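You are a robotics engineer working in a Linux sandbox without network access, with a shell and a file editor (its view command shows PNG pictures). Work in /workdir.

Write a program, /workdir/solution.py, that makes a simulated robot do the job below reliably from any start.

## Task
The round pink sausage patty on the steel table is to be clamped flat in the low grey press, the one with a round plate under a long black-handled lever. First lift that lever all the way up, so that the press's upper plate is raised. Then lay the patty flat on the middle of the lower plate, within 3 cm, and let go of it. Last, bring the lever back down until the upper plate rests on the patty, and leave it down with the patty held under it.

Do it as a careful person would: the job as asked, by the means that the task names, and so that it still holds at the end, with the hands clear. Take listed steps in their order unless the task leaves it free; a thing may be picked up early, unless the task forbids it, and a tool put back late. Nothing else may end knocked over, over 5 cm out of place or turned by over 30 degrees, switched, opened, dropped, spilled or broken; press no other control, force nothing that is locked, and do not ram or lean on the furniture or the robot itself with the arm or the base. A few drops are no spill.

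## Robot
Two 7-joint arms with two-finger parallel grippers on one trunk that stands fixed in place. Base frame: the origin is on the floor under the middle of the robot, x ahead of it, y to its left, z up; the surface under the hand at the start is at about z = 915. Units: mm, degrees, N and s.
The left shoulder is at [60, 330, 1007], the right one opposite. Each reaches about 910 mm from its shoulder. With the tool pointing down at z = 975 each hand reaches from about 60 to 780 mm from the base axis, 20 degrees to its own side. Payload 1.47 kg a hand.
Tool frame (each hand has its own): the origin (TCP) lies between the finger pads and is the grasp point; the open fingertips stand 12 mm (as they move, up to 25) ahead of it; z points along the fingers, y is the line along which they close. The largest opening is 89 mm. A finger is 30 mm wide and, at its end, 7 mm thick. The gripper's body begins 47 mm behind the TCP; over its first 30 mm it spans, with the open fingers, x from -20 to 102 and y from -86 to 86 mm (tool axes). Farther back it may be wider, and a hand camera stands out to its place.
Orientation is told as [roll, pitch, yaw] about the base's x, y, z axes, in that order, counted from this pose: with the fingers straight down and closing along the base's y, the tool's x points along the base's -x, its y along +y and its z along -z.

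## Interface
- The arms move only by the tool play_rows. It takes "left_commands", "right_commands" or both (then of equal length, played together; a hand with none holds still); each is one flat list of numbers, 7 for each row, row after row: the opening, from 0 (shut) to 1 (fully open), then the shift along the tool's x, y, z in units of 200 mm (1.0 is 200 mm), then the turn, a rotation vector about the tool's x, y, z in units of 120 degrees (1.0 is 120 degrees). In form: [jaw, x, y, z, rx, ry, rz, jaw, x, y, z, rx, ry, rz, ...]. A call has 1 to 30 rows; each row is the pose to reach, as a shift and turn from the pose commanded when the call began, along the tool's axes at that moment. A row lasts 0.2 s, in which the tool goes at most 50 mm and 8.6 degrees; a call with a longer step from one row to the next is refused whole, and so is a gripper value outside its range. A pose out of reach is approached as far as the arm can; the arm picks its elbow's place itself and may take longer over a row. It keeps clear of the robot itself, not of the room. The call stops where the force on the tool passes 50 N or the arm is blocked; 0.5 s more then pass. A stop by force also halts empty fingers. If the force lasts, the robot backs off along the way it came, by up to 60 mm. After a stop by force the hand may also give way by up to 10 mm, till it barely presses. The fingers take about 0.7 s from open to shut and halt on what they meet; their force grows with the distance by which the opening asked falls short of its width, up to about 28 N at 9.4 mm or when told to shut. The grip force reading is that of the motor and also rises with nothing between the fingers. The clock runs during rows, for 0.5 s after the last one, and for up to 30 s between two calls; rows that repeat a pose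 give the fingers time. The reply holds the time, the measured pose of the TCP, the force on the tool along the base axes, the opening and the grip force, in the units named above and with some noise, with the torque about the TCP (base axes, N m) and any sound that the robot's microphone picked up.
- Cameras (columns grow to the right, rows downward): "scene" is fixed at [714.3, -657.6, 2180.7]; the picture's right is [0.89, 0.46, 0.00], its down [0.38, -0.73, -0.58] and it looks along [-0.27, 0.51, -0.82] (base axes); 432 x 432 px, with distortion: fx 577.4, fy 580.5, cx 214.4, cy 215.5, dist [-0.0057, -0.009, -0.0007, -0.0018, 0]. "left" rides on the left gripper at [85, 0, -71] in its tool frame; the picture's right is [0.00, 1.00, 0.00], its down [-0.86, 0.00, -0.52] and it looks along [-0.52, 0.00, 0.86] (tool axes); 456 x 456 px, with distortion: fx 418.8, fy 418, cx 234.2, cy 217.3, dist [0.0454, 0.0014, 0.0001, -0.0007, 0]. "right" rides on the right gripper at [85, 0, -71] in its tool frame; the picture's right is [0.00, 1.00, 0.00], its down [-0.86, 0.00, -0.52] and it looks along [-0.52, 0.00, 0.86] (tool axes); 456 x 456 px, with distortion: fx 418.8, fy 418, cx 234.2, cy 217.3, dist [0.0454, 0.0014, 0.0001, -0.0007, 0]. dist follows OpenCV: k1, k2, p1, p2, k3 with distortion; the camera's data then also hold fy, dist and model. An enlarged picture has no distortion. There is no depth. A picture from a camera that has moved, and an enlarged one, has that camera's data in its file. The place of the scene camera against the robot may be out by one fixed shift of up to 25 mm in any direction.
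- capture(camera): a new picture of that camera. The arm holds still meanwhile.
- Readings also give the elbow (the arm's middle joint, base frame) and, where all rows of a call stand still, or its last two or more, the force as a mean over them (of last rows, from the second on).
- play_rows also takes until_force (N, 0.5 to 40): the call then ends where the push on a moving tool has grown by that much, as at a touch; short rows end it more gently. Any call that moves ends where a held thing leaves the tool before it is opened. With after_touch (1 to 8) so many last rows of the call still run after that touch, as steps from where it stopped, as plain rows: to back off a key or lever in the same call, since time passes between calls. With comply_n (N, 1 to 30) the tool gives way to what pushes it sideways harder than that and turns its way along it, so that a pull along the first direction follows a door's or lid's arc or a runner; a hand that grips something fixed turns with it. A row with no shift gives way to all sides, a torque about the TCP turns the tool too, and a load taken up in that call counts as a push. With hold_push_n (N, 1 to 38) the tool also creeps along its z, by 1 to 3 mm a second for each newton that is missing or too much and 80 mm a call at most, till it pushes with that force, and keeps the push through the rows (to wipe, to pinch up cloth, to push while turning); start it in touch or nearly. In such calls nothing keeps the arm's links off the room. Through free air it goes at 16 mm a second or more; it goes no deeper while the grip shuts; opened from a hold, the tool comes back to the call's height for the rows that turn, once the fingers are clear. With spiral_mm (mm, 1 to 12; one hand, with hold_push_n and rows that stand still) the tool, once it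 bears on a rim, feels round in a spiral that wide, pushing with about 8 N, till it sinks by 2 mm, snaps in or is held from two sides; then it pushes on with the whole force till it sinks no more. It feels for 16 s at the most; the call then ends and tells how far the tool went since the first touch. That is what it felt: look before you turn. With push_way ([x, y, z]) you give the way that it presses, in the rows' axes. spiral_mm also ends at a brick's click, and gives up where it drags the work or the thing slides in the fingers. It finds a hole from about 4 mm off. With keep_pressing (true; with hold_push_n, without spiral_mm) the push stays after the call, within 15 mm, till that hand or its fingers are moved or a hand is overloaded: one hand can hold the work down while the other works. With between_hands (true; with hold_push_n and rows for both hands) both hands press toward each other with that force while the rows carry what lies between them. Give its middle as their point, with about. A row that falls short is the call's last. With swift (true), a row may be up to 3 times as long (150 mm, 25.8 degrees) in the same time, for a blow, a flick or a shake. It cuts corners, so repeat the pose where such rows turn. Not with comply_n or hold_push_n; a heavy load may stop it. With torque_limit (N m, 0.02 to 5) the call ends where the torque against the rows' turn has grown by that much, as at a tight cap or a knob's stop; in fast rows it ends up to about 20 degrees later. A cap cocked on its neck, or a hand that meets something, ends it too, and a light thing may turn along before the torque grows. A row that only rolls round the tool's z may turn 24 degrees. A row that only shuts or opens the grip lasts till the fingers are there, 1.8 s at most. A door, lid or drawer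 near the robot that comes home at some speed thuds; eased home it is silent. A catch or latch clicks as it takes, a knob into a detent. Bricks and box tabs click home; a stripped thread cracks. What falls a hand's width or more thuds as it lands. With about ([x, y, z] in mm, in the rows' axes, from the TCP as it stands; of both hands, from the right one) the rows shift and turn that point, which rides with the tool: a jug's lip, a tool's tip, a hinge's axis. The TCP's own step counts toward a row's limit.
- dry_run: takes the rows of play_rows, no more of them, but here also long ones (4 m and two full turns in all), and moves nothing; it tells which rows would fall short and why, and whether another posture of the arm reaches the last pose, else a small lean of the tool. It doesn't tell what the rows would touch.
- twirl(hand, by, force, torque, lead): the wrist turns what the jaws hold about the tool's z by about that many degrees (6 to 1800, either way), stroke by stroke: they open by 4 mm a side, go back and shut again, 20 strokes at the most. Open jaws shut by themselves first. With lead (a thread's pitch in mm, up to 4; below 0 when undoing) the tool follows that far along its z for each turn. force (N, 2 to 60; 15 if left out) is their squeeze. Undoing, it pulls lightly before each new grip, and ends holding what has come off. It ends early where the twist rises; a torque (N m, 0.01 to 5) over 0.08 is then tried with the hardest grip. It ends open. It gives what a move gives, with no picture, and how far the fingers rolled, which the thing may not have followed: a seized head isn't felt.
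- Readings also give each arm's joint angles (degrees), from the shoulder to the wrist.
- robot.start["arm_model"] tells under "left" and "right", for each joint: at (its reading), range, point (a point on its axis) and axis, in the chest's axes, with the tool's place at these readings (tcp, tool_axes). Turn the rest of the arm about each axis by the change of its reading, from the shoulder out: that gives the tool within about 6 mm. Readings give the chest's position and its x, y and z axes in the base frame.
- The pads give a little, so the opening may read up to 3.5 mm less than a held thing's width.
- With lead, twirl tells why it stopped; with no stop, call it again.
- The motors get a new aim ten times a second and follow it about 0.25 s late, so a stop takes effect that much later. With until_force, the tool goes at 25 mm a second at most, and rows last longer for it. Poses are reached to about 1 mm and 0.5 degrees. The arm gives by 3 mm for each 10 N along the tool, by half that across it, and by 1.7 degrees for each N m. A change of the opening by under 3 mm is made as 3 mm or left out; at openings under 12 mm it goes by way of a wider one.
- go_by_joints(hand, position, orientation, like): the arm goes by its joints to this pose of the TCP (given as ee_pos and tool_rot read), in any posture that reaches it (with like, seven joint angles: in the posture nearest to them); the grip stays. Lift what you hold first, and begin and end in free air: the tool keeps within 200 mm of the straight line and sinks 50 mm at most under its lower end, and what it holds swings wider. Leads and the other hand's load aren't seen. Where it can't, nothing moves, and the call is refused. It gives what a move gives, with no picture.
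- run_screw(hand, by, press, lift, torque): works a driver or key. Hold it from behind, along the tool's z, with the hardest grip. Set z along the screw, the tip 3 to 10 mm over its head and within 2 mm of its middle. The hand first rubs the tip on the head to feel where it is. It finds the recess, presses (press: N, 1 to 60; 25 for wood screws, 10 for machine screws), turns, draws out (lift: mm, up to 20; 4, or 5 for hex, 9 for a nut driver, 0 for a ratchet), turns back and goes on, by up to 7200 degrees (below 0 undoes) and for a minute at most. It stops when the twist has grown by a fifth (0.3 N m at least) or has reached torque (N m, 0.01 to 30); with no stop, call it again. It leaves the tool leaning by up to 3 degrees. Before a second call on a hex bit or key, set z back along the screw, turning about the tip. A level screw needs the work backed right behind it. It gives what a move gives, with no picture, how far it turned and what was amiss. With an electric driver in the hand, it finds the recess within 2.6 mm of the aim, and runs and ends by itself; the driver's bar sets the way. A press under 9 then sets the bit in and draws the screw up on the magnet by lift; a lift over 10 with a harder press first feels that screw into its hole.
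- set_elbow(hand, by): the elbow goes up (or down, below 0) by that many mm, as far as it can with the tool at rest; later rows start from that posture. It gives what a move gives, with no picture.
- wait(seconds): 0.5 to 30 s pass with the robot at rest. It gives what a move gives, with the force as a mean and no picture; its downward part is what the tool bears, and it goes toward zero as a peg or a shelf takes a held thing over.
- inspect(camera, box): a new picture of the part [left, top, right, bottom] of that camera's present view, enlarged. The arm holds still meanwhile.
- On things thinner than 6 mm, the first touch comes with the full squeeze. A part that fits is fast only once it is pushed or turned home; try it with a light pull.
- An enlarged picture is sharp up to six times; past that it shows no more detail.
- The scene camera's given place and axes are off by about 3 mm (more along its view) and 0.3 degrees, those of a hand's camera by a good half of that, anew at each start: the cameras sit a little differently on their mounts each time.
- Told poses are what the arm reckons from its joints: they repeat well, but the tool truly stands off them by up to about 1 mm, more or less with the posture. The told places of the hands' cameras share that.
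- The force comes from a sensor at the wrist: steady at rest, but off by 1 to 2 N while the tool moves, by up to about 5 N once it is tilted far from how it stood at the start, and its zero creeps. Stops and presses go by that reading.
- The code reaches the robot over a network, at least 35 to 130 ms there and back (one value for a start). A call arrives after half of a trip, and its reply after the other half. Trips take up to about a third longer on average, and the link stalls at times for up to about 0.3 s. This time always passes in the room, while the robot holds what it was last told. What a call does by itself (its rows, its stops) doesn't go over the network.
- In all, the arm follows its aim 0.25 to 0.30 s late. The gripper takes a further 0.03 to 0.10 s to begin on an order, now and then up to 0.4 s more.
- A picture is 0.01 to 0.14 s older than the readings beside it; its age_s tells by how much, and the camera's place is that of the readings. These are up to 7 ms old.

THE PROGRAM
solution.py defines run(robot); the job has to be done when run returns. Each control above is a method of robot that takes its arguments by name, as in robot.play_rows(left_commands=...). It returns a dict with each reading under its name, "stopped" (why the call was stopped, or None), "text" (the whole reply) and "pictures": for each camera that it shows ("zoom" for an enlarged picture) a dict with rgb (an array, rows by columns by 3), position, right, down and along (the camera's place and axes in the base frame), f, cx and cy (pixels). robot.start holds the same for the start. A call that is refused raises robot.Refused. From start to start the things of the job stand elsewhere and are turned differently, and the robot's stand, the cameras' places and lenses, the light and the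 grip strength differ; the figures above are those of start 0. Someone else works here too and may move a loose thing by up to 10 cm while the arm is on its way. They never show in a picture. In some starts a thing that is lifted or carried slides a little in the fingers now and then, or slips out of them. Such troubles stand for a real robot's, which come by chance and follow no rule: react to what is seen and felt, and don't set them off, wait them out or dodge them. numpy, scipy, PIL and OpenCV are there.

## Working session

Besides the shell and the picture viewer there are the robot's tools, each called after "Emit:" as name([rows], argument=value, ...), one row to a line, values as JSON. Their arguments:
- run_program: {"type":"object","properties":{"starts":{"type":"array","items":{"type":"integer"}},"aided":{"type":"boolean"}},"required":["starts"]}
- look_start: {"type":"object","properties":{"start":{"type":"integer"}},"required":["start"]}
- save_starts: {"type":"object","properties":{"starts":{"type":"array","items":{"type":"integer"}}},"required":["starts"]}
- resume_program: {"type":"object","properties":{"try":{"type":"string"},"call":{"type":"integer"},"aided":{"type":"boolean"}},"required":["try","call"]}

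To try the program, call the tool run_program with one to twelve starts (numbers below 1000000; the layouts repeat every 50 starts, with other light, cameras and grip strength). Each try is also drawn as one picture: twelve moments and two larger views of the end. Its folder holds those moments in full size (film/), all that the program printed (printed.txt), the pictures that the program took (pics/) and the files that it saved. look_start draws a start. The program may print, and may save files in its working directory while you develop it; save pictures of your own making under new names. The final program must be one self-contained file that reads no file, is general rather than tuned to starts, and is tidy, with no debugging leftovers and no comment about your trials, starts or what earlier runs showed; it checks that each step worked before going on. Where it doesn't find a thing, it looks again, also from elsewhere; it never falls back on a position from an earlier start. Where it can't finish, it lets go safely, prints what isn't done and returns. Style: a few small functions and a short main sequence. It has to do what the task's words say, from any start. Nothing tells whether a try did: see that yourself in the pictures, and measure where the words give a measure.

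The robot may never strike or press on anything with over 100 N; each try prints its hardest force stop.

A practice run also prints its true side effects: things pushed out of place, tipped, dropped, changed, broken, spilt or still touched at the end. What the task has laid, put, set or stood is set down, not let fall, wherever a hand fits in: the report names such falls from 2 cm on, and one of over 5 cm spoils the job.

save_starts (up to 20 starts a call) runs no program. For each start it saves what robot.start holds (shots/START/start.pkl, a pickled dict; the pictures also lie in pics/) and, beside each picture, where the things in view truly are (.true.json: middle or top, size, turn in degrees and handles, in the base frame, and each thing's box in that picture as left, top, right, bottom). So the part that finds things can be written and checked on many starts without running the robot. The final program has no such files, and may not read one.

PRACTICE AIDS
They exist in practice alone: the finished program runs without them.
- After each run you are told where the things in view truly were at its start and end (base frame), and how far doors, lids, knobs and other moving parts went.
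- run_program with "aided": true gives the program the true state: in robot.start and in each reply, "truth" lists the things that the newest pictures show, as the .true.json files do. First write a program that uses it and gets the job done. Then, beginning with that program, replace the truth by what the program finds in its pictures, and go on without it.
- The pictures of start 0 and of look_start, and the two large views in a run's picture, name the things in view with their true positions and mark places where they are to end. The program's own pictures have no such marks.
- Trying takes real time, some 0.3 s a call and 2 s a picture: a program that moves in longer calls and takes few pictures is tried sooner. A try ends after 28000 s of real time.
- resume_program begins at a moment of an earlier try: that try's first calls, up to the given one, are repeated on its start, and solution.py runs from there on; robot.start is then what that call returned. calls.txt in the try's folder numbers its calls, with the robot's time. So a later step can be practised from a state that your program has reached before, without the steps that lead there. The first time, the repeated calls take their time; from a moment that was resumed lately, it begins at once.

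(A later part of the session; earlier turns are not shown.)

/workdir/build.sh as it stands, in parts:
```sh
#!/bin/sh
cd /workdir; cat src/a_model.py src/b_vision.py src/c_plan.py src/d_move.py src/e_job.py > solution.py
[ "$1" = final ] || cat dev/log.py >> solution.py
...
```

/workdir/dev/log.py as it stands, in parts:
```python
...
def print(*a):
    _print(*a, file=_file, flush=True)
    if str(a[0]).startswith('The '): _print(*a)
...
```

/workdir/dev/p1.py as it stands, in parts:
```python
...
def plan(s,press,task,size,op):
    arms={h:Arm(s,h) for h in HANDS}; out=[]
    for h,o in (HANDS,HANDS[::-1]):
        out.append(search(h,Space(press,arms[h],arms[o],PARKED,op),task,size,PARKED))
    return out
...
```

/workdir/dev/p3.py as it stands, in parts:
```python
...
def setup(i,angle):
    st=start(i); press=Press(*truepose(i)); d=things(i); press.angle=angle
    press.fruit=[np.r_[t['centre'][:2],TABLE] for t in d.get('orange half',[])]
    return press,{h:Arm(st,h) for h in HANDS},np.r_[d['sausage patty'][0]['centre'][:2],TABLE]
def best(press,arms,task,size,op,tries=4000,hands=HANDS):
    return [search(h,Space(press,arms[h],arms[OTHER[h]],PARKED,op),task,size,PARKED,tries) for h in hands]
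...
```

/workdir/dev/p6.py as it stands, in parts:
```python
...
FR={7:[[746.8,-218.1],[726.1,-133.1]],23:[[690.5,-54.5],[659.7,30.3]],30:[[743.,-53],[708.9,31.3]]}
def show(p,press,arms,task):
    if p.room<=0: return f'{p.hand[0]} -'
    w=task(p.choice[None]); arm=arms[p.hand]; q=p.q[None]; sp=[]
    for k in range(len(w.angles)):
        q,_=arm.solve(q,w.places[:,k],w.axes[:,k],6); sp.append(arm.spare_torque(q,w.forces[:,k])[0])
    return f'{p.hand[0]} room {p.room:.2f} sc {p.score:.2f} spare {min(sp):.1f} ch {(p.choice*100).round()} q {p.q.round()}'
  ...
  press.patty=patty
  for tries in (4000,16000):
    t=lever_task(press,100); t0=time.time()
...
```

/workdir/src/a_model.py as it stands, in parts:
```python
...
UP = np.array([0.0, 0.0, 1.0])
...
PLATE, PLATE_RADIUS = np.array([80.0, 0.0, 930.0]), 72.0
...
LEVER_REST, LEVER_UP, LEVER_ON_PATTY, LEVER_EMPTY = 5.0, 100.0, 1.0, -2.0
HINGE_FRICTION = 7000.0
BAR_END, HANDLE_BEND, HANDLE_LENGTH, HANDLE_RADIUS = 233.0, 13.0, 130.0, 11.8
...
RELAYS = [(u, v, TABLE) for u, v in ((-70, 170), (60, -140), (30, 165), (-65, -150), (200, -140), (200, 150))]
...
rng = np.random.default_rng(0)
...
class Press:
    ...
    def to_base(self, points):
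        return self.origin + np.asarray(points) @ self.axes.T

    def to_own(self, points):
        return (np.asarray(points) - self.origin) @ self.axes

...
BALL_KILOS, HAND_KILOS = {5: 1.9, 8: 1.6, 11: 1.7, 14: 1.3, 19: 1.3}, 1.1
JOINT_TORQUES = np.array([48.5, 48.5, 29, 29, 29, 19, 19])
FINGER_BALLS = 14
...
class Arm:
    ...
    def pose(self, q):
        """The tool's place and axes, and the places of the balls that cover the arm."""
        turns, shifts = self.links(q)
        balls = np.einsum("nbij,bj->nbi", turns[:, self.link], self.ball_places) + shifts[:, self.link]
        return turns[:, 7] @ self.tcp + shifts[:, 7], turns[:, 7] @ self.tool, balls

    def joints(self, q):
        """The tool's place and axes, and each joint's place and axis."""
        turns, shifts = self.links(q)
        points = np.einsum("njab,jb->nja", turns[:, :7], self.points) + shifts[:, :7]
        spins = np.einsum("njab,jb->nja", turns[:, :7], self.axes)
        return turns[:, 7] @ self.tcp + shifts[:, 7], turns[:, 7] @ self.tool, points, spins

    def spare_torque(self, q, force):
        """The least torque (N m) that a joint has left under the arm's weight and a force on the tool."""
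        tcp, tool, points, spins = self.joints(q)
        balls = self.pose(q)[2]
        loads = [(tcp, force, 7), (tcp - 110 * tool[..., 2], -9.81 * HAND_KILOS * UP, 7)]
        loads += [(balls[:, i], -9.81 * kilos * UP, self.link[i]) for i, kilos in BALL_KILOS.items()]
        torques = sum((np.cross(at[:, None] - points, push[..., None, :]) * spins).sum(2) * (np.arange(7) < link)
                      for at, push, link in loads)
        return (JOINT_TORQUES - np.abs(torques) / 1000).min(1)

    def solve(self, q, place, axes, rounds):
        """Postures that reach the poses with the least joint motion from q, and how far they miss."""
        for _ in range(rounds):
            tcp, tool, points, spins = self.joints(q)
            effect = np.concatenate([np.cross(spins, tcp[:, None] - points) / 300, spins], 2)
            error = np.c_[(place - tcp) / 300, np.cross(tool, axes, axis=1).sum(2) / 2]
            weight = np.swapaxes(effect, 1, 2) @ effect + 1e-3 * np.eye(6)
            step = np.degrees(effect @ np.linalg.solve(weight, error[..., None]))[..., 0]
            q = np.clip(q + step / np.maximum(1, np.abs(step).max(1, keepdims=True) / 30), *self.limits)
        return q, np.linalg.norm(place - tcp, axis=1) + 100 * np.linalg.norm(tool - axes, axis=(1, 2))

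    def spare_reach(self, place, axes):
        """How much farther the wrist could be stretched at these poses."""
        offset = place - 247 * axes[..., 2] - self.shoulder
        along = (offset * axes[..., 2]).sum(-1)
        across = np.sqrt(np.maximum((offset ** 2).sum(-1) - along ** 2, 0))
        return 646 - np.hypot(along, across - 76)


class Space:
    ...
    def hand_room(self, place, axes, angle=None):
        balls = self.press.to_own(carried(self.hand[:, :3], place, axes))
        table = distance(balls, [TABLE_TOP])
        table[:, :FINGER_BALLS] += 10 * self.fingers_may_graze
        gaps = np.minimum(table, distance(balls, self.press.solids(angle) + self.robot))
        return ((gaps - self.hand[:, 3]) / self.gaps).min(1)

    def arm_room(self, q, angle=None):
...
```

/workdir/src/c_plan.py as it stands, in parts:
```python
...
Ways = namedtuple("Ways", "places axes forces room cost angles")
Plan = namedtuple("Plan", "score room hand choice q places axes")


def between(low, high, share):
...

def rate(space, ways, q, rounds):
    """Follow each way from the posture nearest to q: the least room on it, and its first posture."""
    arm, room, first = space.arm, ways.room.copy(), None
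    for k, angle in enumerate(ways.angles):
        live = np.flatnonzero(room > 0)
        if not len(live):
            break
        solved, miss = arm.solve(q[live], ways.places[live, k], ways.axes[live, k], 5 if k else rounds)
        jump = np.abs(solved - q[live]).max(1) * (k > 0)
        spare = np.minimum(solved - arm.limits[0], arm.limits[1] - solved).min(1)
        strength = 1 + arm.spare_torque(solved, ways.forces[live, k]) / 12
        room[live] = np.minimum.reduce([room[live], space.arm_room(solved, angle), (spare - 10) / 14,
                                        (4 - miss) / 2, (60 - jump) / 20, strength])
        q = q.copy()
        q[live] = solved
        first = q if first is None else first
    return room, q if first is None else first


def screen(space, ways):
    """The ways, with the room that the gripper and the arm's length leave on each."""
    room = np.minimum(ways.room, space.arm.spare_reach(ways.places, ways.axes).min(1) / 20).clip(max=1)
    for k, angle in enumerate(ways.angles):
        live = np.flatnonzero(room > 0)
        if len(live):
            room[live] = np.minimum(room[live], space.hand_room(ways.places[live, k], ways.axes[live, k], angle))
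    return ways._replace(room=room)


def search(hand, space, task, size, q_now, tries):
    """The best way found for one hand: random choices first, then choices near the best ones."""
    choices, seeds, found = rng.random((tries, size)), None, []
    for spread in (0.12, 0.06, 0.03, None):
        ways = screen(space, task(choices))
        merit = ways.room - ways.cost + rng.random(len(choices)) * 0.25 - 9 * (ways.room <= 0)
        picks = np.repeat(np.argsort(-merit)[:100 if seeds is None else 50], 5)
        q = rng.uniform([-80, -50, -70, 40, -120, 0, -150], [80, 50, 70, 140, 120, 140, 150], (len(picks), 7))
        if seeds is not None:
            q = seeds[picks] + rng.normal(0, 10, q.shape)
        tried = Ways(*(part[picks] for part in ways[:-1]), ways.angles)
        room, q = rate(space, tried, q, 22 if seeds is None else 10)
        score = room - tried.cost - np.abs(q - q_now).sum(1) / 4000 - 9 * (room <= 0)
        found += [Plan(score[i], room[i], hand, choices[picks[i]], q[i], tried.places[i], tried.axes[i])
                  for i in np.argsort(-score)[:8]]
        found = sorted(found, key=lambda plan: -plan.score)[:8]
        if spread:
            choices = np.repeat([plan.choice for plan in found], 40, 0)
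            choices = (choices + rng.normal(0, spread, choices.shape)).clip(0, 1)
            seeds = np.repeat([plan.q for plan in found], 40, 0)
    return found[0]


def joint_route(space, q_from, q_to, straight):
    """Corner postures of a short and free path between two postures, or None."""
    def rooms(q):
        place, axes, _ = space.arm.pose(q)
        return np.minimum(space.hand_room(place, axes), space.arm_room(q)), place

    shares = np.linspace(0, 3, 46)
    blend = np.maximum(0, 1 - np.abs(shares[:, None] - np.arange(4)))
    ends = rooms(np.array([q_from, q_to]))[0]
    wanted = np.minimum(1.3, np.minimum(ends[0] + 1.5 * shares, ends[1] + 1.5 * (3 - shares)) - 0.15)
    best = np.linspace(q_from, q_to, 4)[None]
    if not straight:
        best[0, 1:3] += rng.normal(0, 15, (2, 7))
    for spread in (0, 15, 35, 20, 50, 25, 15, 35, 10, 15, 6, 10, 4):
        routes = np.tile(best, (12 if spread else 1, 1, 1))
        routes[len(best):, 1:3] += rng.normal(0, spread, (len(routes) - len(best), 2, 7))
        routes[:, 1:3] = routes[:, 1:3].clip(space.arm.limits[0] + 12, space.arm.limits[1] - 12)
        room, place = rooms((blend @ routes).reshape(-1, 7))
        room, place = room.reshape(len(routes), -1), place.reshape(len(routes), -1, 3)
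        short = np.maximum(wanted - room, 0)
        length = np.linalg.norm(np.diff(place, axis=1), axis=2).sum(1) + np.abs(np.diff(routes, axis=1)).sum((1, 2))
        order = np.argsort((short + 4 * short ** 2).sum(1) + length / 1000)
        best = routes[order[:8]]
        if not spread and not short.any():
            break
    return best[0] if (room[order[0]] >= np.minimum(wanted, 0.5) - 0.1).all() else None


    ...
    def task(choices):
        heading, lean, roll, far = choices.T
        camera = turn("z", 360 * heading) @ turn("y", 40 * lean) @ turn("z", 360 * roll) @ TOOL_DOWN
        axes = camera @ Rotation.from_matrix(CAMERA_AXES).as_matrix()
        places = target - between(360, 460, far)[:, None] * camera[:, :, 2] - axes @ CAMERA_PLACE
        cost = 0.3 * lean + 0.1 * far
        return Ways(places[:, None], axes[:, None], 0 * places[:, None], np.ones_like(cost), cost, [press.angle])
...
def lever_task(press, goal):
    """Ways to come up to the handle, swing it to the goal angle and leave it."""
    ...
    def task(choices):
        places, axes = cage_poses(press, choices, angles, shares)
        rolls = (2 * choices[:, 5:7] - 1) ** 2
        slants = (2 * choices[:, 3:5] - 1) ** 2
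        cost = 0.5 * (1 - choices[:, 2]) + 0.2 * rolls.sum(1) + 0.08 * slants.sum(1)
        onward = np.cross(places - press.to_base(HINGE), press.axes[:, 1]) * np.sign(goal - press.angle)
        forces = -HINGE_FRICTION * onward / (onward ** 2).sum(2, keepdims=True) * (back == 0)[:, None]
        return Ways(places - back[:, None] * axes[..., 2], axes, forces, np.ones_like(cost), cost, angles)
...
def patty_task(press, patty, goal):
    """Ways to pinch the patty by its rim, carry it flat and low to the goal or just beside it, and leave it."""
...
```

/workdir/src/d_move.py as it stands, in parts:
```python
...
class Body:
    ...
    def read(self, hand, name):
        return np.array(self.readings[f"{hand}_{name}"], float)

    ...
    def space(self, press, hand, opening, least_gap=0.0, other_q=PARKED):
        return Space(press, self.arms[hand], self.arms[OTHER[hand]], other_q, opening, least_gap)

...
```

View /workdir/pics/far.png

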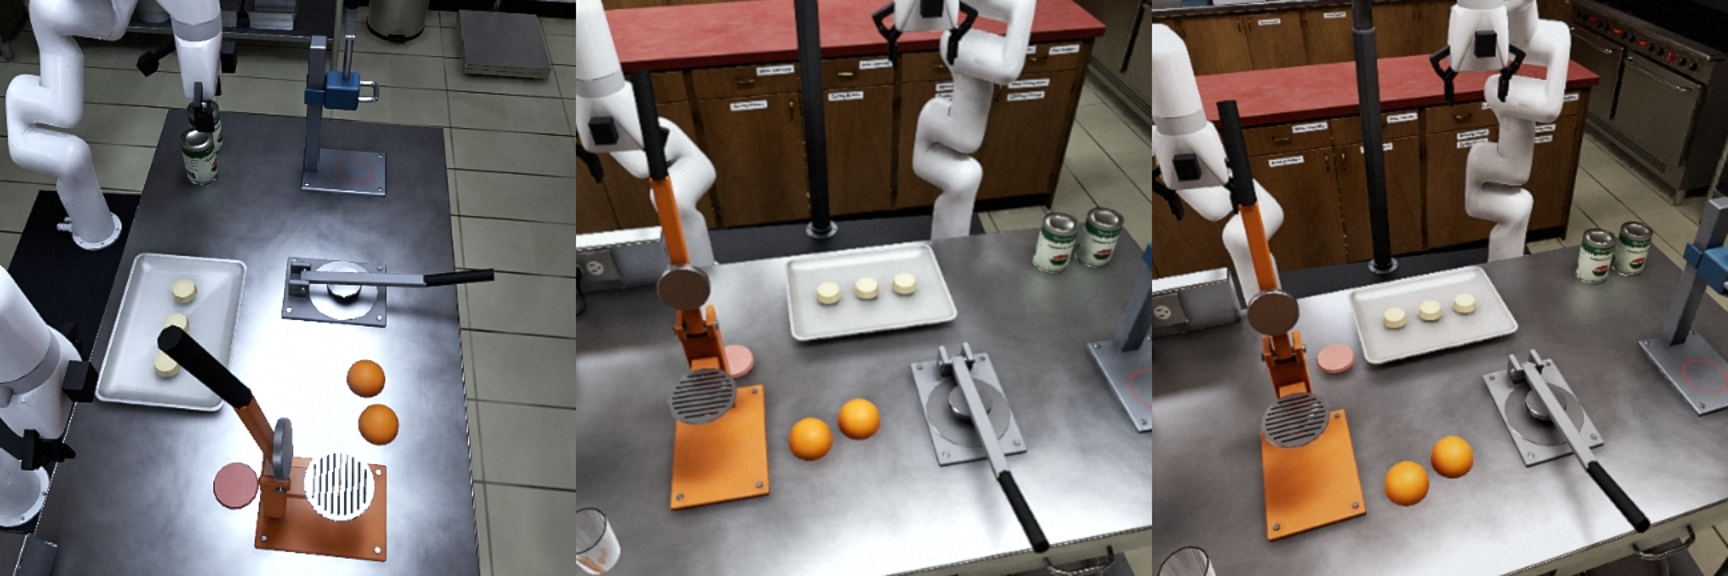

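```bash
cd /workdir; cp -r src src_bak3; python3 - <<'E'
s=open('src/c_plan.py').read()
a=s.index('def rate('); b=s.index('def joint_route')
s=s[:a]+'''def screen(space, ways):
    """The ways, with the room that the gripper and the arm's length leave on each."""
    reach = space.arm.spare_reach(ways.places, ways.axes).min(1)
    room = np.minimum.reduce([ways.room, reach / np.where(reach > 0, 20, 60)]).clip(max=1)
    for k, angle in enumerate(ways.angles):
        live = np.flatnonzero(room > HOPELESS)
        if len(live):
            room[live] = np.minimum(room[live], space.hand_room(ways.places[live, k], ways.axes[live, k], angle))
    return ways._replace(room=room)


def rate(space, ways, q, rounds):
    """Follow each way from the posture nearest to q: the least room on it, and its first posture."""
    arm, room = space.arm, ways.room.copy()
    first = arm.solve(q, ways.places[:, 0], ways.axes[:, 0], rounds)[0]
    q = first.copy()
    for k, angle in enumerate(ways.angles):
        live = np.flatnonzero(room > HOPELESS)
        if not len(live):
            break
        solved, miss = arm.solve(q[live], ways.places[live, k], ways.axes[live, k], 5)
        jump = np.abs(solved - q[live]).max(1)
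        spare = np.minimum(solved - arm.limits[0], arm.limits[1] - solved).min(1)
        strength = 1 + arm.spare_torque(solved, ways.forces[live, k]) / 12
        room[live] = np.minimum.reduce([room[live], space.arm_room(solved, angle), (spare - 10) / 14,
                                        (4 - miss) / 2, (60 - jump) / 20, strength])
        q[live] = solved
    return room, first


def merit(room, cost):
    return np.minimum(room, room / (1 + cost))


def search(hand, space, task, size, q_now, effort):
    """The best way found for one hand: random choices first, then choices near the best ones."""
    choices, seeds, found = rng.random((4000 * effort, size)), None, []
    for spread in np.geomspace(0.14, 0.015, 4 * effort):
        ways = screen(space, task(choices))
        order = np.argsort(rng.random(len(choices)) * 0.3 - merit(ways.room, ways.cost))
        picks = np.repeat(order[:100 * effort], 5) if seeds is None else order[:250]
        q = rng.uniform([-80, -50, -70, 40, -120, 0, -150], [80, 50, 70, 140, 120, 140, 150], (len(picks), 7))
        if seeds is not None:
            q = seeds[picks] + rng.normal(0, 5 + 120 * spread, q.shape)
        tried = Ways(*(part[picks] for part in ways[:-1]), ways.angles)
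        room, q = rate(space, tried, q, 18 if seeds is None else 8)
        score = merit(room, tried.cost + np.abs(q - q_now).sum(1) / 4000)
        found += [Plan(score[i], room[i], hand, choices[picks[i]], q[i], tried.places[i], tried.axes[i])
                  for i in np.argsort(-score)[:8]]
        found = sorted(found, key=lambda plan: -plan.score)[:8]
        if found[0].room <= HOPELESS:
            break
        choices = np.repeat([plan.choice for plan in found], 50, 0)
        choices = (choices + rng.normal(0, spread, choices.shape) * rng.exponential(1, choices.shape)).clip(0, 1)
        seeds = np.repeat([plan.q for plan in found], 50, 0)
    return found[0]


'''+s[b:]
s=s.replace('Plan = namedtuple("Plan", "score room hand choice q places axes")\n','Plan = namedtuple("Plan", "score room hand choice q places axes")\nHOPELESS = -0.6\n')
open('src/c_plan.py','w').write(s)
for f in ('p3','p6'):
    s=open(f'dev/{f}.py').read().replace('tries=4000','tries=1').replace('(4000,16000)','(1,5,5)')
    open(f'dev/{f}.py','w').write(s)
E
cd dev; cat p5.py; (time python3 p6.py 7 | cut -c1-260 > /tmp/a.txt) & (python3 p6.py 23 | cut -c1-260 > /tmp/b.txt); wait; cat /tmp/a.txt /tmp/b.txt
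```

```text
from p3 import *
from tq import torques
i=int(sys.argv[1]); press,arms,patty=setup(i,5)
press.fruit={7:[np.array([746.8,-218.1,915]),np.array([726.1,-133.1,915])],23:[np.array([690.5,-54.5,915]),np.array([659.7,30.3,915])],30:[np.array([743.,-53,915]),np.array([708.9,31.3,915])]}[i]
# capacity: hinge torque that the shoulder can give at the start of the lift
for r in (150,180,210,262,300,333):
  for hand in HANDS:
    arm=arms[hand]; sp=Space(press,arm,arms[OTHER[hand]],PARKED,JAW_CLEAR)
    n=6000; ch=rng.random((n,4)); slant=between(-68,68,ch[:,2]); roll=between(-35,35,ch[:,3])
    bend=HANDLE_BEND*(r>240); p=on_handle(5,r-233) if r>240 else on_lever(5,r)
    axes=press.axes@turn('y',-5-bend)@turn('x',roll)@turn('z',slant)@turn('x',90+180*(ch[:,0]>.5))@turn('z',180*(ch[:,1]>.5))
    pl=press.to_base(p)-6*axes[...,2]
    hr=np.minimum.reduce([sp.hand_room(pl-b*axes[...,2],axes) for b in (0,45,90)]); ok=(hr>0.3)&(arm.spare_reach(pl,axes)>5)
    if not ok.any(): print(r,hand,'none',hr.max().round(2)); continue
    idx=rng.choice(np.flatnonzero(ok),4000)
    q=rng.uniform([-110,-20,-110,20,-170,0,-170],[110,90,110,120,170,140,170],(4000,7))
    q,miss=arm.solve(q,pl[idx],axes[idx],25); room=sp.arm_room(q)
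    spare=np.minimum(q-arm.limits[0],arm.limits[1]-q).min(1)
    good=(miss<2)&(room>0.4)&(spare>14)
    if not good.any(): print(r,hand,'no posture'); continue
    F=np.tile(-press.axes@turn('y',-5)@UP*1000/r,(4000,1)); g,f=torques(arm,q,F)
    lim=np.array([48.5,48.5,29,29,29,19,19]); cap=((lim-g*np.sign(f))/np.maximum(abs(f),1e-3)).min(1)*good
    k=cap.argmax(); print(r,hand,'cap %.1f Nm (median %.1f)'%(cap[k],np.median(cap[good])),'slant %.0f roll %.0f'%(slant[idx[k]],roll[idx[k]]),'hr %.2f arm %.2f'%(hr[idx[k]],room[k]),q[k].round(),g[k][:4].round())
7 | up | l room 0.56 sc 0.30 spare -5.3 ch [ 43.   0.  19.  82.   9. 100.  81.] q [-124.  -69.  100.   90.  149.   74.  -42.] | r room 0.23 sc 0.13 spare -9.2 ch [95. 27.  2. 16. 73.  2. 41.] q [-110.  -72.  101.   87.  157.   53.  -39.] | 1.4s
7 | up | l room 0.64 sc 0.32 spare -4.2 ch [ 16.   0.   1.  82.  28. 100.  89.] q [-121.  -70.   98.   94.  151.   76.  -41.] | r room 0.26 sc 0.13 spare -8.9 ch [70. 40.  0. 16. 77.  0. 36.] q [-109.  -75.   98.   88.  157.   52.  -37.] | 7.9s
7 | up | l room 0.64 sc 0.32 spare -4.3 ch [ 16.  25.   3.  82.  29. 100.  89.] q [-121.  -70.   99.   94.  150.   76.  -41.] | r room 0.26 sc 0.13 spare -8.9 ch [100.  35.   0.  16.  77.   0.  37.] q [ 71.  75. -82.  88. 157.  52. -37.] | 7.9s
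7 | down | l room 0.71 sc 0.39 spare 7.4 ch [11. 38. 36. 18. 82. 98. 97.] q [ 30. -34. -10. 125.  43.  36. -78.] | r room 0.66 sc 0.36 spare 7.9 ch [64. 19.  0. 55. 22. 43.  0.] q [  46.   -6.  -33.  114.   92.   67. -133.]
7 | direct | l - | r room 0.28 sc 0.17 spare 12.2 ch [90. 91. 94. 39. 74. 73. 70. 90.] q [ 11. -41.  -7. 161. -43.  26.  53.]
7 | direct | l - | r room 0.66 sc 0.37 spare 12.5 ch [ 91.  91.  93.   0.  29.  33. 100.  85.] q [-34. -55.  47. 162.  48.  25. -12.]
7 | direct | l - | r room 0.31 sc 0.18 spare 11.9 ch [ 98. 100.  82.  45.   8.  19.  24.  59.] q [-21. -43.  12. 163.  71.  30. -82.]
7 | [-70. 170.] | l room 0.31 sc 0.20 spare 12.8 ch [ 60.  90.  40.  65.  14.  99. 100.   2.] q [-50. -15.  55. 119.  17.  61. -22.] | r -
7 | [  60. -140.] | l - | r room 0.41 sc 0.21 spare 11.7 ch [98. 12. 77. 29. 27. 31. 95. 92.] q [ 51.   2. -22. 128.  73.   1. -73.]
7 | [ 30. 165.] | l room 0.21 sc 0.18 spare 14.2 ch [59. 12. 23.  1. 70. 41. 49. 77.] q [-43.  35.  76.  89. -42.  79.  64.] | r -
7 | [ -65. -150.] | l - | r room 0.26 sc 0.15 spare 11.4 ch [93. 12. 78. 63. 93. 38. 68. 68.] q [ 13. -22.  20. 152.  41.   5. -33.]
7 | [ 200. -140.] | l - | r room 0.55 sc 0.30 spare 12.2 ch [95. 96. 87. 70. 37. 40. 77. 79.] q [ 75.  46. -65.  97.  56.  20. -14.]
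7 | [200. 150.] | l - | r -
23 | up | l room 0.83 sc 0.45 spare -2.0 ch [64. 15.  0. 20. 56.  1. 39.] q [ 63.  66. -66.  70. -25.  49.  39.] | r - | 0.8s
23 | up | l room 0.78 sc 0.54 spare -2.6 ch [ 31.  20. 100.  84.  54. 100.  81.] q [ 39.  62. -73.  87. 143.  76. -47.] | r - | 4.4s
23 | up | l room 0.78 sc 0.54 spare -2.6 ch [ 30.  16. 100.  84.  53. 100.  81.] q [ 38.  61. -72.  87. 142.  75. -47.] | r - | 4.5s
23 | down | l room 0.84 sc 0.58 spare 8.9 ch [31.  0. 99. 44. 84. 99. 89.] q [  12.  -43.  -27.  140.   83.   61. -123.] | r -
23 | direct | l - | r -
23 | direct | l - | r -
23 | direct | l - | r -
23 | [-70. 170.] | l room 0.77 sc 0.63 spare 13.1 ch [42. 87. 84. 47. 64. 59. 17.  6.] q [-59.   4.  59. 104.  -9.  81. -32.] | r -
23 | [  60. -140.] | l - | r -
23 | [ 30. 165.] | l room 0.68 sc 0.58 spare 14.2 ch [44. 97. 62. 46. 68. 48. 38. 50.] q [-41.  31.  51.  76. -22.  90.  17.] | r -
23 | [ -65. -150.] | l - | r -
23 | [ 200. -140.] | l room 0.13 sc 0.09 spare 11.9 ch [17. 33. 35. 69. 49. 45. 31. 54.] q [-14.  52.  44.  54.  -5.  63. 124.] | r -
23 | [200. 150.] | l room 0.57 sc 0.45 spare 12.9 ch [38. 41. 17. 82. 42. 49. 28. 22.] q [-15.  45.  16.  47.  -3.  79. 142.] | r -
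real	0m31.186s
user	0m30.428s
sys	0m0.523s
```

```bash
cd /workdir; for i in 0 1 3 4 5 6 22 41 49; do echo "== $i"; awk '/work_lever/{exit} {print}' runs/012_start$i/printed.txt | grep -E '^#[0-9]+ play' | sed -n '5,15p' | sed -E 's/.* F \[(.*)\] op.*/\1/' | python3 -c "
import sys,numpy as np
print([round(float(np.linalg.norm(eval(l))),1) for l in sys.stdin])"; done; for i in 7 23 30; do echo "== $i"; awk '/work_lever/{exit} {print}' runs/012_start$i/printed.txt | grep -E '^#[0-9]+ play|Plan' | tail -n +3 | head -12 | cut -c1-230; done
```

```text
== 0
[15.0, 15.3, 17.1, 16.1, 15.6, 14.9, 14.2, 13.5, 13.8, 12.3, 13.3]
== 1
[15.8, 17.3, 17.6, 17.2, 16.3, 15.8, 15.3, 14.2, 13.9, 13.4, 12.4]
== 3
[11.9, 14.9, 14.2, 13.7, 12.7, 11.5, 11.5, 11.2, 11.1, 10.7, 9.7]
== 4
[22.5, 24.5, 25.2, 24.3, 23.4, 23.2, 22.7, 22.4, 21.8, 20.9, 21.4]
== 5
[15.4, 16.4, 20.4, 20.3, 20.0, 19.7, 18.8, 18.8, 18.5, 18.1, 17.5]
== 6
[11.4, 15.5, 14.2, 13.4, 13.1, 12.0, 11.4, 10.0, 10.4, 10.4, 10.2]
== 22
[18.8, 19.7, 20.7, 19.1, 18.8, 18.5, 17.6, 17.4, 16.6, 17.1, 16.8]
== 41
[9.2, 9.4, 9.6, 9.4, 8.7, 8.5, 8.4, 8.4, 8.1, 7.9, 7.7]
== 49
[15.0, 16.2, 14.9, 14.3, 14.2, 14.3, 13.6, 13.4, 12.9, 12.3, 12.1]
== 7
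>> search Plan left score 0.04 room 0.69 choice [47. 12. 55. 83. 38. 97. 87.] q [ 13.  41.  -6.  77. 113.  41. -65.]  [0.7s]
>> search Plan right score 0.17 room 0.96 choice [67. 21.  0. 20. 59.  8. 43.] q [ 28.  40. -12.  81. 128.  34. -70.]  [0.7s]
#19 play n3 33.7 r [80.6, -330.0, 1355.1] [-0.1, 19.8, 180.0] F [0.0, 0.1, -0.1] op 56.0 0.0 q [  0 -55   0  80   0 135   0] 
#26 play n6 48.8 r [858.7, 48.7, 992.2] [-78.9, 30.4, 140.2] F [-0.6, -0.1, -0.9] op 56.0 0.1 q [ 29  64 -13  45 117  26 -52] 
#27 play n3 50.5 r [858.7, 48.5, 991.6] [-79.5, 30.8, 140.1] F [-2.3, -1.3, -0.6] op 25.0 27.3 q [ 29  64 -13  45 118  26 -54] 
#28 play n3 52.0 r [858.7, 48.6, 991.8] [-78.7, 30.8, 140.6] F [-0.6, 0.1, -0.5] op 30.4 0.0 q [ 29  64 -13  45 117  26 -52] 
#29 play n4 53.4 r [857.7, 43.7, 998.4] [-80.2, 32.3, 141.2] F [3.9, -1.0, -12.2] op 32.3 5.6 q [ 28  62 -12  47 118  28 -56] 
#30 play n4 55.4 r [855.0, 39.9, 998.2] [-80.8, 35.0, 143.2] F [2.0, -0.8, -5.5] op 31.4 3.1 q [ 27  61 -11  49 118  31 -61] stopped in row 4 (right hand): the arm was blocked (hand on something outside); the commanded pose is now
#31 play n4 57.3 r [855.0, 39.0, 999.1] [-81.3, 35.3, 142.9] F [1.8, -1.1, -5.9] op 31.4 2.9 q [ 26  60 -10  50 119  31 -62] stopped in row 4 (right hand): the arm was blocked (hand on something outside); the commanded pose is now
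#32 play n2 58.4 r [859.7, 46.2, 998.3] [-79.4, 31.1, 140.4] F [0.5, -4.0, -3.5] op 31.4 2.9 q [ 28  63 -11  45 116  26 -53] 
#33 play n1 59.2 r [859.1, 47.9, 996.9] [-79.6, 31.1, 140.3] F [1.1, -3.0, -3.4] op 31.4 2.0 q [ 28  63 -11  45 116  25 -53] 
#34 play n1 60.0 r [859.0, 48.4, 996.7] [-79.7, 30.4, 140.5] F [0.3, -3.2, -3.0] op 31.4 2.0 q [ 28  63 -10  44 116  26 -52] 
== 23
>> search Plan left score 0.35 room 0.72 choice [  1.  43. 100.  84.  47.  90.  86.] q [ 13.  43. -31.  83. 122.  62. -60.]  [1.0s]
>> search Plan right score -12.39 room -2.79 choice [85. 67.  0. 11. 39. 47. 49.] q [  9. -43.  50.  67.  -0. 139. 103.]  [0.0s]
#18 play n3 32.2 l [80.2, 330.1, 1355.6] [0.1, 20.2, -180.0] F [0.3, -0.2, 0.2] op 56.0 0.0 q [  0 -55   0  80   0 135   0] 
#25 play n6 49.7 l [909.8, 240.9, 1014.1] [82.4, 30.4, -133.6] F [-0.8, 0.6, 0.4] op 56.0 0.1 q [ 11  58 -27  56 122  52 -51] 
#26 play n3 51.4 l [909.8, 240.8, 1014.0] [82.4, 30.5, -133.6] F [-0.9, 0.4, 0.3] op 24.1 27.6 q [ 11  58 -27  56 122  52 -51] 
#27 play n3 52.8 l [909.8, 240.8, 1013.9] [82.4, 30.5, -133.6] F [-0.9, 0.6, 0.5] op 29.6 0.0 q [ 11  58 -27  56 122  52 -51] 
#28 play n4 54.3 l [905.6, 243.6, 1027.7] [83.8, 32.5, -134.2] F [3.0, 2.5, -11.9] op 31.6 6.7 q [ 11  57 -26  58 122  54 -54] 
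#29 play n4 55.7 l [893.8, 243.7, 1071.8] [88.0, 37.5, -134.1] F [2.1, 6.6, -12.7] op 32.0 7.3 q [ 10  52 -25  61 122  58 -59] 
#30 play n4 57.7 l [875.3, 243.4, 1115.8] [92.5, 43.8, -134.2] F [1.0, 10.7, -12.0] op 32.4 7.9 q [ 11  48 -28  64 123  63 -64] 
#31 play n4 59.2 l [851.0, 241.3, 1158.4] [96.5, 50.1, -134.0] F [4.9, 14.6, -9.3] op 32.8 8.8 q [ 11  42 -28  69 121  68 -70] 
#32 play n4 60.6 l [819.5, 235.5, 1196.2] [101.9, 56.9, -133.1] F [8.1, 14.5, -7.5] op 32.8 9.1 q [ 12  36 -28  74 119  72 -76] 
#33 play n4 62.1 l [782.7, 233.5, 1228.1] [106.9, 63.6, -130.5] F [10.4, 14.4, -4.8] op 32.8 9.3 q [ 13  29 -29  81 116  75 -83] 
== 30
>> search Plan left score 0.45 room 0.77 choice [  0.  20. 100.  82.  66.  71.  93.] q [ 11.  46. -32.  85. 128.  75. -57.]  [0.6s]
>> search Plan right score -11.93 room -2.33 choice [68. 81.  0. 13. 51. 34. 51.] q [ 15. -51.  12.  86.  -6. 133.  98.]  [0.0s]
#17 play n3 31.9 l [80.5, 330.0, 1355.0] [-0.2, 20.0, 179.7] F [-0.1, 0.3, 0.0] op 55.9 0.0 q [  0 -55   0  80   0 135   0] 
#27 play n6 49.5 l [895.5, 247.5, 1012.9] [90.6, 22.5, -132.7] F [0.2, 0.0, 0.0] op 55.9 0.1 q [ 12  58 -30  62 132  63 -50] 
#28 play n3 51.1 l [895.3, 247.3, 1013.2] [90.8, 22.7, -132.7] F [-0.2, -0.2, 0.7] op 23.6 26.8 q [ 12  58 -30  62 132  63 -50] 
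#29 play n3 52.5 l [895.4, 247.7, 1012.6] [90.3, 22.4, -132.8] F [0.1, 0.1, 0.0] op 30.4 0.2 q [ 12  58 -30  62 131  63 -50] 
#30 play n4 54.0 l [892.5, 247.9, 1016.9] [92.0, 25.5, -132.7] F [11.4, -0.1, -14.7] op 33.1 8.2 q [ 12  58 -30  64 132  65 -54] 
#31 play n4 56.0 l [885.0, 249.7, 1013.8] [91.7, 28.1, -133.3] F [4.4, 0.6, -4.9] op 31.6 3.0 q [ 12  56 -30  66 132  66 -57] stopped in row 4 (left hand): the arm was blocked (hand on something outside); the commanded pose is now
#32 play n5 58.1 l [887.2, 250.8, 1015.3] [91.9, 27.9, -133.2] F [4.9, 0.9, -7.6] op 31.9 4.5 q [ 12  57 -31  65 132  67 -56] stopped in row 5 (left hand): the arm was blocked (hand on something outside); the commanded pose is now
#33 play n2 59.2 l [894.0, 246.3, 1017.0] [91.5, 22.9, -132.7] F [0.0, 1.3, -1.3] op 30.8 0.9 q [ 12  58 -30  63 132  64 -51] 
#34 play n3 60.6 l [894.0, 246.2, 1014.9] [91.4, 22.8, -132.7] F [0.1, 0.0, -0.1] op 55.6 0.0 q [ 12  58 -30  63 132  64 -51] 
#35 play n6 64.6 l [831.5, 305.1, 1013.6] [91.5, 22.8, -132.7] F [0.1, 0.1, 0.2] op 55.6 0.0 q [ 11  46 -32  84 129  75 -57] 
```

```bash
cd /workdir/dev; python3 p5.py 7; python3 p5.py 23
```

```text
150 left cap 6.0 Nm (median 3.4) slant 22 roll 32 hr 0.46 arm 1.08 [-26.  49.  56.  89.  35.  24. -18.] [  0.  28. -12.  13.]
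150 right cap 4.4 Nm (median 2.6) slant -24 roll -34 hr 0.37 arm 0.44 [-116.  -61.  112.   79.  121.   61.  -20.] [  0. -30.  15.  10.]
180 left cap 6.5 Nm (median 3.5) slant 36 roll 33 hr 0.61 arm 0.87 [-24.  52.  60.  89.  48.   3. -32.] [  0.  29. -13.  12.]
180 right cap 4.9 Nm (median 3.1) slant -31 roll -32 hr 0.70 arm 1.55 [ 64.  70. -75.  76. 134.  58. -17.] [ 0. 31. 17.  7.]
210 left cap 6.2 Nm (median 3.6) slant 42 roll 30 hr 0.37 arm 1.04 [-125.  -59.  116.   83.  135.   57.  -35.] [  0. -29.  15.  10.]
210 right cap 5.2 Nm (median 3.1) slant -42 roll -32 hr 0.55 arm 0.99 [ 64.  78. -80.  70. 143.  44. -13.] [ 0. 32. 17.  4.]
262 left cap 5.8 Nm (median 3.7) slant 40 roll 31 hr 0.49 arm 0.46 [ 50.  81. -82.  70. 159.  62. -33.] [ 0. 33. 17.  3.]
262 right cap 4.2 Nm (median 3.0) slant -41 roll -32 hr 0.39 arm 0.42 [ 52.  86. -85.  50. 159.  38. -23.] [ 0. 36. 14.  2.]
300 left cap 4.5 Nm (median 3.5) slant 42 roll 27 hr 0.40 arm 0.51 [-141.  -79.  107.   52.  157.   53.  -35.] [  0. -36.  13.   6.]
300 right none 1.84
333 left none 1.84
333 right none 1.84
150 left cap 6.8 Nm (median 3.7) slant 9 roll 28 hr 0.60 arm 0.49 [-42.  48.  51.  84.  35.  53. 160.] [  0.  29. -11.  13.]
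150 right cap 2.3 Nm (median 1.9) slant -25 roll -35 hr 0.33 arm 1.01 [ 61.  84. -90.  49. 138.  58.   5.] [ 0. 36. 13.  1.]
180 left cap 8.5 Nm (median 4.2) slant 35 roll 35 hr 0.78 arm 1.55 [ 49.  47. -68. 101. 119.  70. -43.] [ 0. 23. 13. 12.]
180 right cap 2.5 Nm (median 2.1) slant -40 roll -31 hr 0.33 arm 0.40 [ 60.  87. -86.  42. 139.  35.   6.] [ 0. 37. 12.  2.]
210 left cap 8.8 Nm (median 4.4) slant 43 roll 31 hr 0.46 arm 1.14 [ 48.  50. -66.  98. 130.  65. -44.] [ 0. 25. 14. 11.]
210 right none 1.71
262 left cap 8.5 Nm (median 4.6) slant 39 roll 33 hr 0.52 arm 0.60 [-36.  56.  61.  81.  76.  10. -73.] [  0.  30. -13.  11.]
262 right none 1.84
300 left cap 7.3 Nm (median 4.5) slant 39 roll 34 hr 0.80 arm 0.56 [-141.  -77.   98.   75.  154.   72.  -36.] [  0. -32.  17.   4.]
300 right none 1.84
333 left cap 7.0 Nm (median 4.7) slant 44 roll 31 hr 0.37 arm 0.48 [ 149.  -79. -103.   66.    0.    2.  -20.] [  0. -34. -15.   5.]
333 right none 1.84
```

```bash
cd /workdir; python3 - <<'E'
s=open('src/a_model.py').read()
a=s.index('    def spare_torque'); b=s.index('    def solve(')
s=s[:a]+'''    def strength(self, q, force):
        """How many times a force on the tool the joints could bear, on top of the arm's own weight."""
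        tcp, tool, points, spins = self.joints(q)

        def torques(at, push, link=7):
            return (np.cross(at[:, None] - points, push[..., None, :]) * spins).sum(2) * (np.arange(7) < link)

        balls = self.pose(q)[2]
        weight = torques(tcp - 110 * tool[..., 2], HAND_KILOS * GRAVITY)
        weight += sum(torques(balls[:, i], kilos * GRAVITY, self.link[i]) for i, kilos in BALL_KILOS.items())
        load = torques(tcp, force)
        return ((JOINT_TORQUES - weight * np.sign(load)) / np.maximum(np.abs(load), 1)).min(1)

'''+s[b:]
s=s.replace("JOINT_TORQUES = np.array([48.5, 48.5, 29, 29, 29, 19, 19])","GRAVITY = -9.81 * UP\nJOINT_TORQUES = 1000 * np.array([48.5, 48.5, 29, 29, 29, 19, 19])")
s=s.replace("HINGE_FRICTION = 7000.0","HINGE_FRICTION = 9000.0")
open('src/a_model.py','w').write(s)
s=open('src/c_plan.py').read()
s=s.replace("strength = 1 + arm.spare_torque(solved, ways.forces[live, k]) / 12","strength = arm.strength(solved, ways.forces[live, k]) ** 2")
open('src/c_plan.py','w').write(s)
s=open('dev/p6.py').read().replace("arm.spare_torque(q,w.forces[:,k])[0]","min(99,9*arm.strength(q,w.forces[:,k])[0])")
open('dev/p6.py','w').write(s)
E
cat > dev/p7.py <<'E'
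from p6 import *
for i in map(int,sys.argv[1:]):
  press,arms,patty=setup(i,5); press.fruit=[np.r_[f,915] for f in FR[i]]; press.patty=patty
  for e in (1,4,6):
    t=lever_task(press,100); print(i,'up',*[show(p,press,arms,t) for p in best(press,arms,t,7,56,e)],sep=' | ')
  press.patty=None; press.angle=100; plate=press.to_base(PLATE)
  for s in press.to_base(RELAYS):
    t0=time.time()
    t=patty_task(press,patty,s); print(i,'to',press.to_own(s)[:2],*[show(p,press,arms,t) for p in best(press,arms,t,8,89,4)],'%.1f'%(time.time()-t0),sep=' | ')
  for a in (1,3):
   for b in (0,2):
    t=patty_task(press,*press.to_base(RELAYS)[[a,b]]); print(i,'mid',RELAYS[a],RELAYS[b],*[show(p,press,arms,t) for p in best(press,arms,t,8,89,2)],sep=' | ')
E
cd dev; (python3 p7.py 7 30| cut -c1-260 > /tmp/a.txt) & (python3 p7.py 23 | cut -c1-260 > /tmp/b.txt); wait; cat /tmp/a.txt /tmp/b.txt
```

```text
7 | up | l room 0.36 sc 0.19 spare 5.4 ch [44.  9. 10. 82. 15. 99. 78.] q [-122.  -72.   98.   93.  153.   76.  -40.] | r room 0.19 sc 0.10 spare 3.9 ch [84. 10.  0. 17. 52.  3. 37.] q [ 66.  63. -71.  86. 150.  51. -45.]
7 | up | l room 0.40 sc 0.21 spare 5.7 ch [ 36.   4.   2.  83.  25. 100.  77.] q [-119.  -72.   97.   96.  154.   75.  -41.] | r room 0.21 sc 0.11 spare 4.1 ch [68. 13.  0. 16. 76.  3. 34.] q [ 70.  74. -80.  88. 159.  54. -38.]
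7 | up | l room 0.41 sc 0.21 spare 5.7 ch [ 16.   0.   1.  84.  25. 100.  77.] q [-119.  -72.   97.   96.  154.   75.  -41.] | r room 0.20 sc 0.11 spare 4.1 ch [77.  6.  0. 15. 77.  5. 40.] q [ 70.  72. -78.  88. 160.  53. -41.]
7 | to | [-70. 170.] | l room 1.00 sc 0.73 spare 99.0 ch [ 87.  84.  44.  31.  46.  53.  32. 100.] q [ 62.  31.  -4.  84. -17.  29.  29.] | r room 1.00 sc 0.83 spare 99.0 ch [32. 44. 69. 31. 47. 50. 16. 47.] q [  11.  -24.   -5.  137.  -14.   52. -144.] | 6.4
7 | to | [  60. -140.] | l room 1.00 sc 0.73 spare 99.0 ch [87. 84. 70.  0. 37. 49.  0. 41.] q [ 44.  32.  19.  83. -37.  33.  40.] | r room 1.00 sc 0.89 spare 99.0 ch [ 38.  42.  51.   0.  40.  55.   3. 100.] q [   1.  -17.    3.  128.   -7.   59. -143.] | 6.
7 | to | [ 30. 165.] | l room 1.00 sc 0.69 spare 99.0 ch [87. 84. 66. 31. 28. 79. 18.  1.] q [ 61.  31.  -3.  84. -18.  29.  29.] | r room 1.00 sc 0.68 spare 99.0 ch [88. 86. 70. 30. 24. 69. 43. 75.] q [ 78. -47. -46. 145. -73.  78. 100.] | 6.0
7 | to | [ -65. -150.] | l room 1.00 sc 0.75 spare 99.0 ch [88. 84. 62.  0. 50. 54. 31. 26.] q [ 62.  30.  -5.  85. -18.  27.  29.] | r room 1.00 sc 0.90 spare 99.0 ch [37. 42. 51.  0. 50. 52. 35. 18.] q [   1.  -18.    4.  130.   -8.   57. -142.] | 7.0
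7 | to | [ 200. -140.] | l room 0.35 sc 0.20 spare 99.0 ch [100.  83.  72.  10.   9.  81.  70.  33.] q [ 89.  32. -33. 101.  36.   1. -16.] | r room 1.00 sc 0.68 spare 99.0 ch [88. 85. 62. 52. 41. 80.  4. 70.] q [ 20. -29.  -2. 147. -47.  49.  86.] | 6.2
7 | to | [200. 150.] | l room 1.00 sc 0.61 spare 99.0 ch [95.  0. 60. 33.  3. 92. 39. 49.] q [ 70.  35.  -6.  78. -46.  41.  74.] | r - | 3.2
7 | mid | (60, -140, 915.0) | (-70, 170, 915.0) | l room 1.00 sc 0.76 spare 99.0 ch [68.  7. 36. 50. 13. 37.  6. 45.] q [-110.  -54.  115.   56.   38.   77.   31.] | r room 1.00 sc 0.77 spare 99.0 ch [70. 98. 52. 41.  7. 39.  2. 15.] q [-27.  22.  60.  99. -31
7 | mid | (60, -140, 915.0) | (30, 165, 915.0) | l room 1.00 sc 0.72 spare 99.0 ch [79.  8. 44. 31.  1. 38. 40.  0.] q [ 81.  44. -59.  76.  17.  56.  43.] | r room 0.72 sc 0.47 spare 99.0 ch [16. 50. 55. 74.  3. 39.  7. 57.] q [  79.    8.  -53.  117.  -19.  
7 | mid | (-65, -150, 915.0) | (-70, 170, 915.0) | l room 1.00 sc 0.86 spare 99.0 ch [59.  0. 34. 31. 32. 51. 22. 82.] q [ 59.  21. -20.  85.   4.  67.  21.] | r room 1.00 sc 0.83 spare 99.0 ch [ 67. 100.  55.  33.  30.  43.  45.  25.] q [ 39.  -7. -10. 122.  
7 | mid | (-65, -150, 915.0) | (30, 165, 915.0) | l room 1.00 sc 0.83 spare 99.0 ch [61. 94. 55. 30. 15. 61.  8. 49.] q [ 37.  20.  10.  84. -12.  67.  46.] | r room 1.00 sc 0.69 spare 99.0 ch [ 88. 100.  47.  32.  29.  60.  47.  82.] q [ 70. -25. -41. 143. -5
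30 | up | l room 0.61 sc 0.36 spare 7.0 ch [ 18.  30.  58.  83.  35. 100.  88.] q [-43.  38.  50.  94.  93.  25. -77.] | r -
30 | up | l room 0.74 sc 0.48 spare 7.7 ch [  0.   2.  82.  84.  50. 100.  83.] q [ 45.  61. -77.  97. 144.  78. -48.] | r -
30 | up | l room 0.72 sc 0.48 spare 7.6 ch [ 28.   0.  87.  84.  48. 100.  81.] q [-135.  -63.  101.   96.  145.   79.  -46.] | r -
30 | to | [-70. 170.] | l room 1.00 sc 0.86 spare 99.0 ch [66. 83. 50. 30. 48. 43. 22. 96.] q [ 13.   9.  42. 105.  -9.  51.   9.] | r room 1.00 sc 0.72 spare 99.0 ch [84. 83. 90. 30. 50. 51. 34.  0.] q [ 43. -11.   8. 126. -35.  75. 113.] | 6.7
30 | to | [  60. -140.] | l room 1.00 sc 0.81 spare 99.0 ch [64. 73. 86. 33. 51. 48. 38. 61.] q [103.  27. -69.  94.  39.  70. -62.] | r room 1.00 sc 0.87 spare 99.0 ch [38. 36. 74. 32. 50. 49.  8. 61.] q [  5. -14.  28. 122.  -6.  70. -90.] | 7.0
30 | to | [ 30. 165.] | l room 1.00 sc 0.76 spare 99.0 ch [ 67.  81.  58.  73.  37. 100.  12.  57.] q [ 39.   6.  13. 107.  -1.  49.  -2.] | r - | 3.9
30 | to | [ -65. -150.] | l room 1.00 sc 0.89 spare 99.0 ch [58. 83. 70. 31. 50. 50. 28. 37.] q [55. 16. -3. 90.  0. 65.  3.] | r room 1.00 sc 0.92 spare 99.0 ch [49. 20. 46. 30. 50. 50. 28.  9.] q [ 18. -11.   8. 120.   1.  72. -33.] | 7.3
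30 | to | [ 200. -140.] | l room 1.00 sc 0.72 spare 99.0 ch [80. 82. 79. 93. 48. 51.  2. 47.] q [ 81.  -3. -29. 125.  -3.  27.   3.] | r room 0.99 sc 0.61 spare 99.0 ch [93. 71. 91. 90. 38. 35. 42. 51.] q [ 83.  29. -46.  87. -13. 102. 130.] | 6.3
30 | to | [200. 150.] | l room 1.00 sc 0.69 spare 99.0 ch [ 77.  83.  64. 100.  21. 100.  17.  23.] q [ 33.  -1.  19. 121.  -3.  32.   7.] | r - | 3.4
30 | mid | (60, -140, 915.0) | (-70, 170, 915.0) | l room 0.99 sc 0.59 spare 99.0 ch [100.   9.  61.  32.  19.  18.  43.  67.] q [ 40.   5.  -3. 120. -71.  40. 103.] | r room 0.99 sc 0.60 spare 99.0 ch [100.   9.  58.  34.  30.  32.  30.   4.] q [ 45.  13.  -8
30 | mid | (60, -140, 915.0) | (30, 165, 915.0) | l room 0.97 sc 0.54 spare 99.0 ch [100.  99.  53. 100.   5.  30.  55.   1.] q [ 37.   5.  -0. 120. -70.  41. 102.] | r -
30 | mid | (-65, -150, 915.0) | (-70, 170, 915.0) | l room 1.00 sc 0.86 spare 99.0 ch [62.  0. 50. 31. 29. 53.  7. 99.] q [  2.  -2.  30. 113.  -2.  56.  13.] | r room 1.00 sc 0.73 spare 99.0 ch [84.  7. 70. 30. 37. 47. 27.  9.] q [ 47.  -0.   2. 121. -39.  38
30 | mid | (-65, -150, 915.0) | (30, 165, 915.0) | l room 1.00 sc 0.84 spare 99.0 ch [ 57. 100.  48.  30.  12.  50.  18.  53.] q [ 37.   7.  -3. 101.  -6.  68.  56.] | r room 0.32 sc 0.16 spare 99.0 ch [ 99.  89.  72.  43.   1.  87. 100.  62.] q [ 69.  17.  -8
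23 | up | l room 0.63 sc 0.36 spare 7.2 ch [ 31.  26.  39.  83.  43. 100.  89.] q [-50.  48.  64.  93.  78.  16. -73.] | r -
23 | up | l room 0.64 sc 0.37 spare 7.2 ch [ 14.  11.  48.  82.  45. 100.  85.] q [ 44.  64. -80.  97. 145.  84. -46.] | r -
23 | up | l room 0.68 sc 0.37 spare 7.4 ch [ 36.   0.  30.  82.  32. 100.  90.] q [ 129.  -48. -115.   94.   77.   16.  -72.] | r -
23 | to | [-70. 170.] | l room 1.00 sc 0.85 spare 99.0 ch [35. 50. 59. 31. 49. 52. 22. 61.] q [  55.   32.    1.   67.  -14.   71. -123.] | r room 1.00 sc 0.70 spare 99.0 ch [89.  0. 78. 30. 50. 50. 38. 76.] q [ 36. -26.  -3. 147. -50.  44.  85.] | 6.5
23 | to | [  60. -140.] | l room 1.00 sc 0.65 spare 99.0 ch [79. 99. 68. 30. 24. 63. 79. 17.] q [ 67.  34.  -8.  68. -27.  73.  85.] | r room 1.00 sc 0.72 spare 99.0 ch [74. 87. 91. 29. 18. 21. 29. 15.] q [ 47. -16. -15. 129. -32.  59.  80.] | 6.3
23 | to | [ 30. 165.] | l room 1.00 sc 0.82 spare 99.0 ch [59. 81. 57. 30. 19. 91. 48. 78.] q [47. 34.  3. 63. -1. 74. -5.] | r - | 3.6
23 | to | [ -65. -150.] | l room 1.00 sc 0.90 spare 99.0 ch [42. 48. 54.  0. 53. 50. 39. 58.] q [  51.   39.    2.   54.   -7.   81. -135.] | r room 1.00 sc 0.92 spare 99.0 ch [47. 40. 53.  0. 53. 50. 32.  9.] q [   1.   -4.   18.  113.   -2.   69. -119.] | 6.
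23 | to | [ 200. -140.] | l room 1.00 sc 0.71 spare 99.0 ch [82.  5. 58. 90. 45. 60.  0.  0.] q [-79. -34. 126.  88.  -2.  52.  60.] | r room 1.00 sc 0.60 spare 99.0 ch [99. 89. 61. 99. 46. 59. 17. 62.] q [ 94. -35. -44. 147. -79.  75. 113.] | 6.2
23 | to | [200. 150.] | l room 1.00 sc 0.72 spare 99.0 ch [77.  0. 51. 31.  0. 94. 21.  0.] q [ 49.  18.   7.  95. -25.  47.  49.] | r - | 3.6
23 | mid | (60, -140, 915.0) | (-70, 170, 915.0) | l room 0.77 sc 0.60 spare 99.0 ch [47. 69. 29. 22. 13.  2. 22. 67.] q [ 47.  49. -54.  49.  35.  95. -94.] | r room 0.29 sc 0.16 spare 99.0 ch [89. 22. 42. 68. 19.  0. 94.  0.] q [ -6.  24.  39.  99.  20.  32.
23 | mid | (60, -140, 915.0) | (30, 165, 915.0) | l room 0.54 sc 0.35 spare 99.0 ch [42. 68. 39. 95.  0. 50. 89. 42.] q [ 48.  50. -49.  46.  27.  95. -92.] | r -
23 | mid | (-65, -150, 915.0) | (-70, 170, 915.0) | l room 1.00 sc 0.87 spare 99.0 ch [61.  0. 43. 31. 30. 49. 27. 74.] q [ 17.   1.  14. 110.  -3.  58.  13.] | r room 1.00 sc 0.69 spare 99.0 ch [ 90. 100.  63.  32.  41.  50.  46.  75.] q [ 90.  -5. -45. 128. 
23 | mid | (-65, -150, 915.0) | (30, 165, 915.0) | l room 1.00 sc 0.83 spare 99.0 ch [60.  0. 40. 33. 17. 67. 27. 48.] q [ 27.   1.   4. 109.  -2.  59.  12.] | r -
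```

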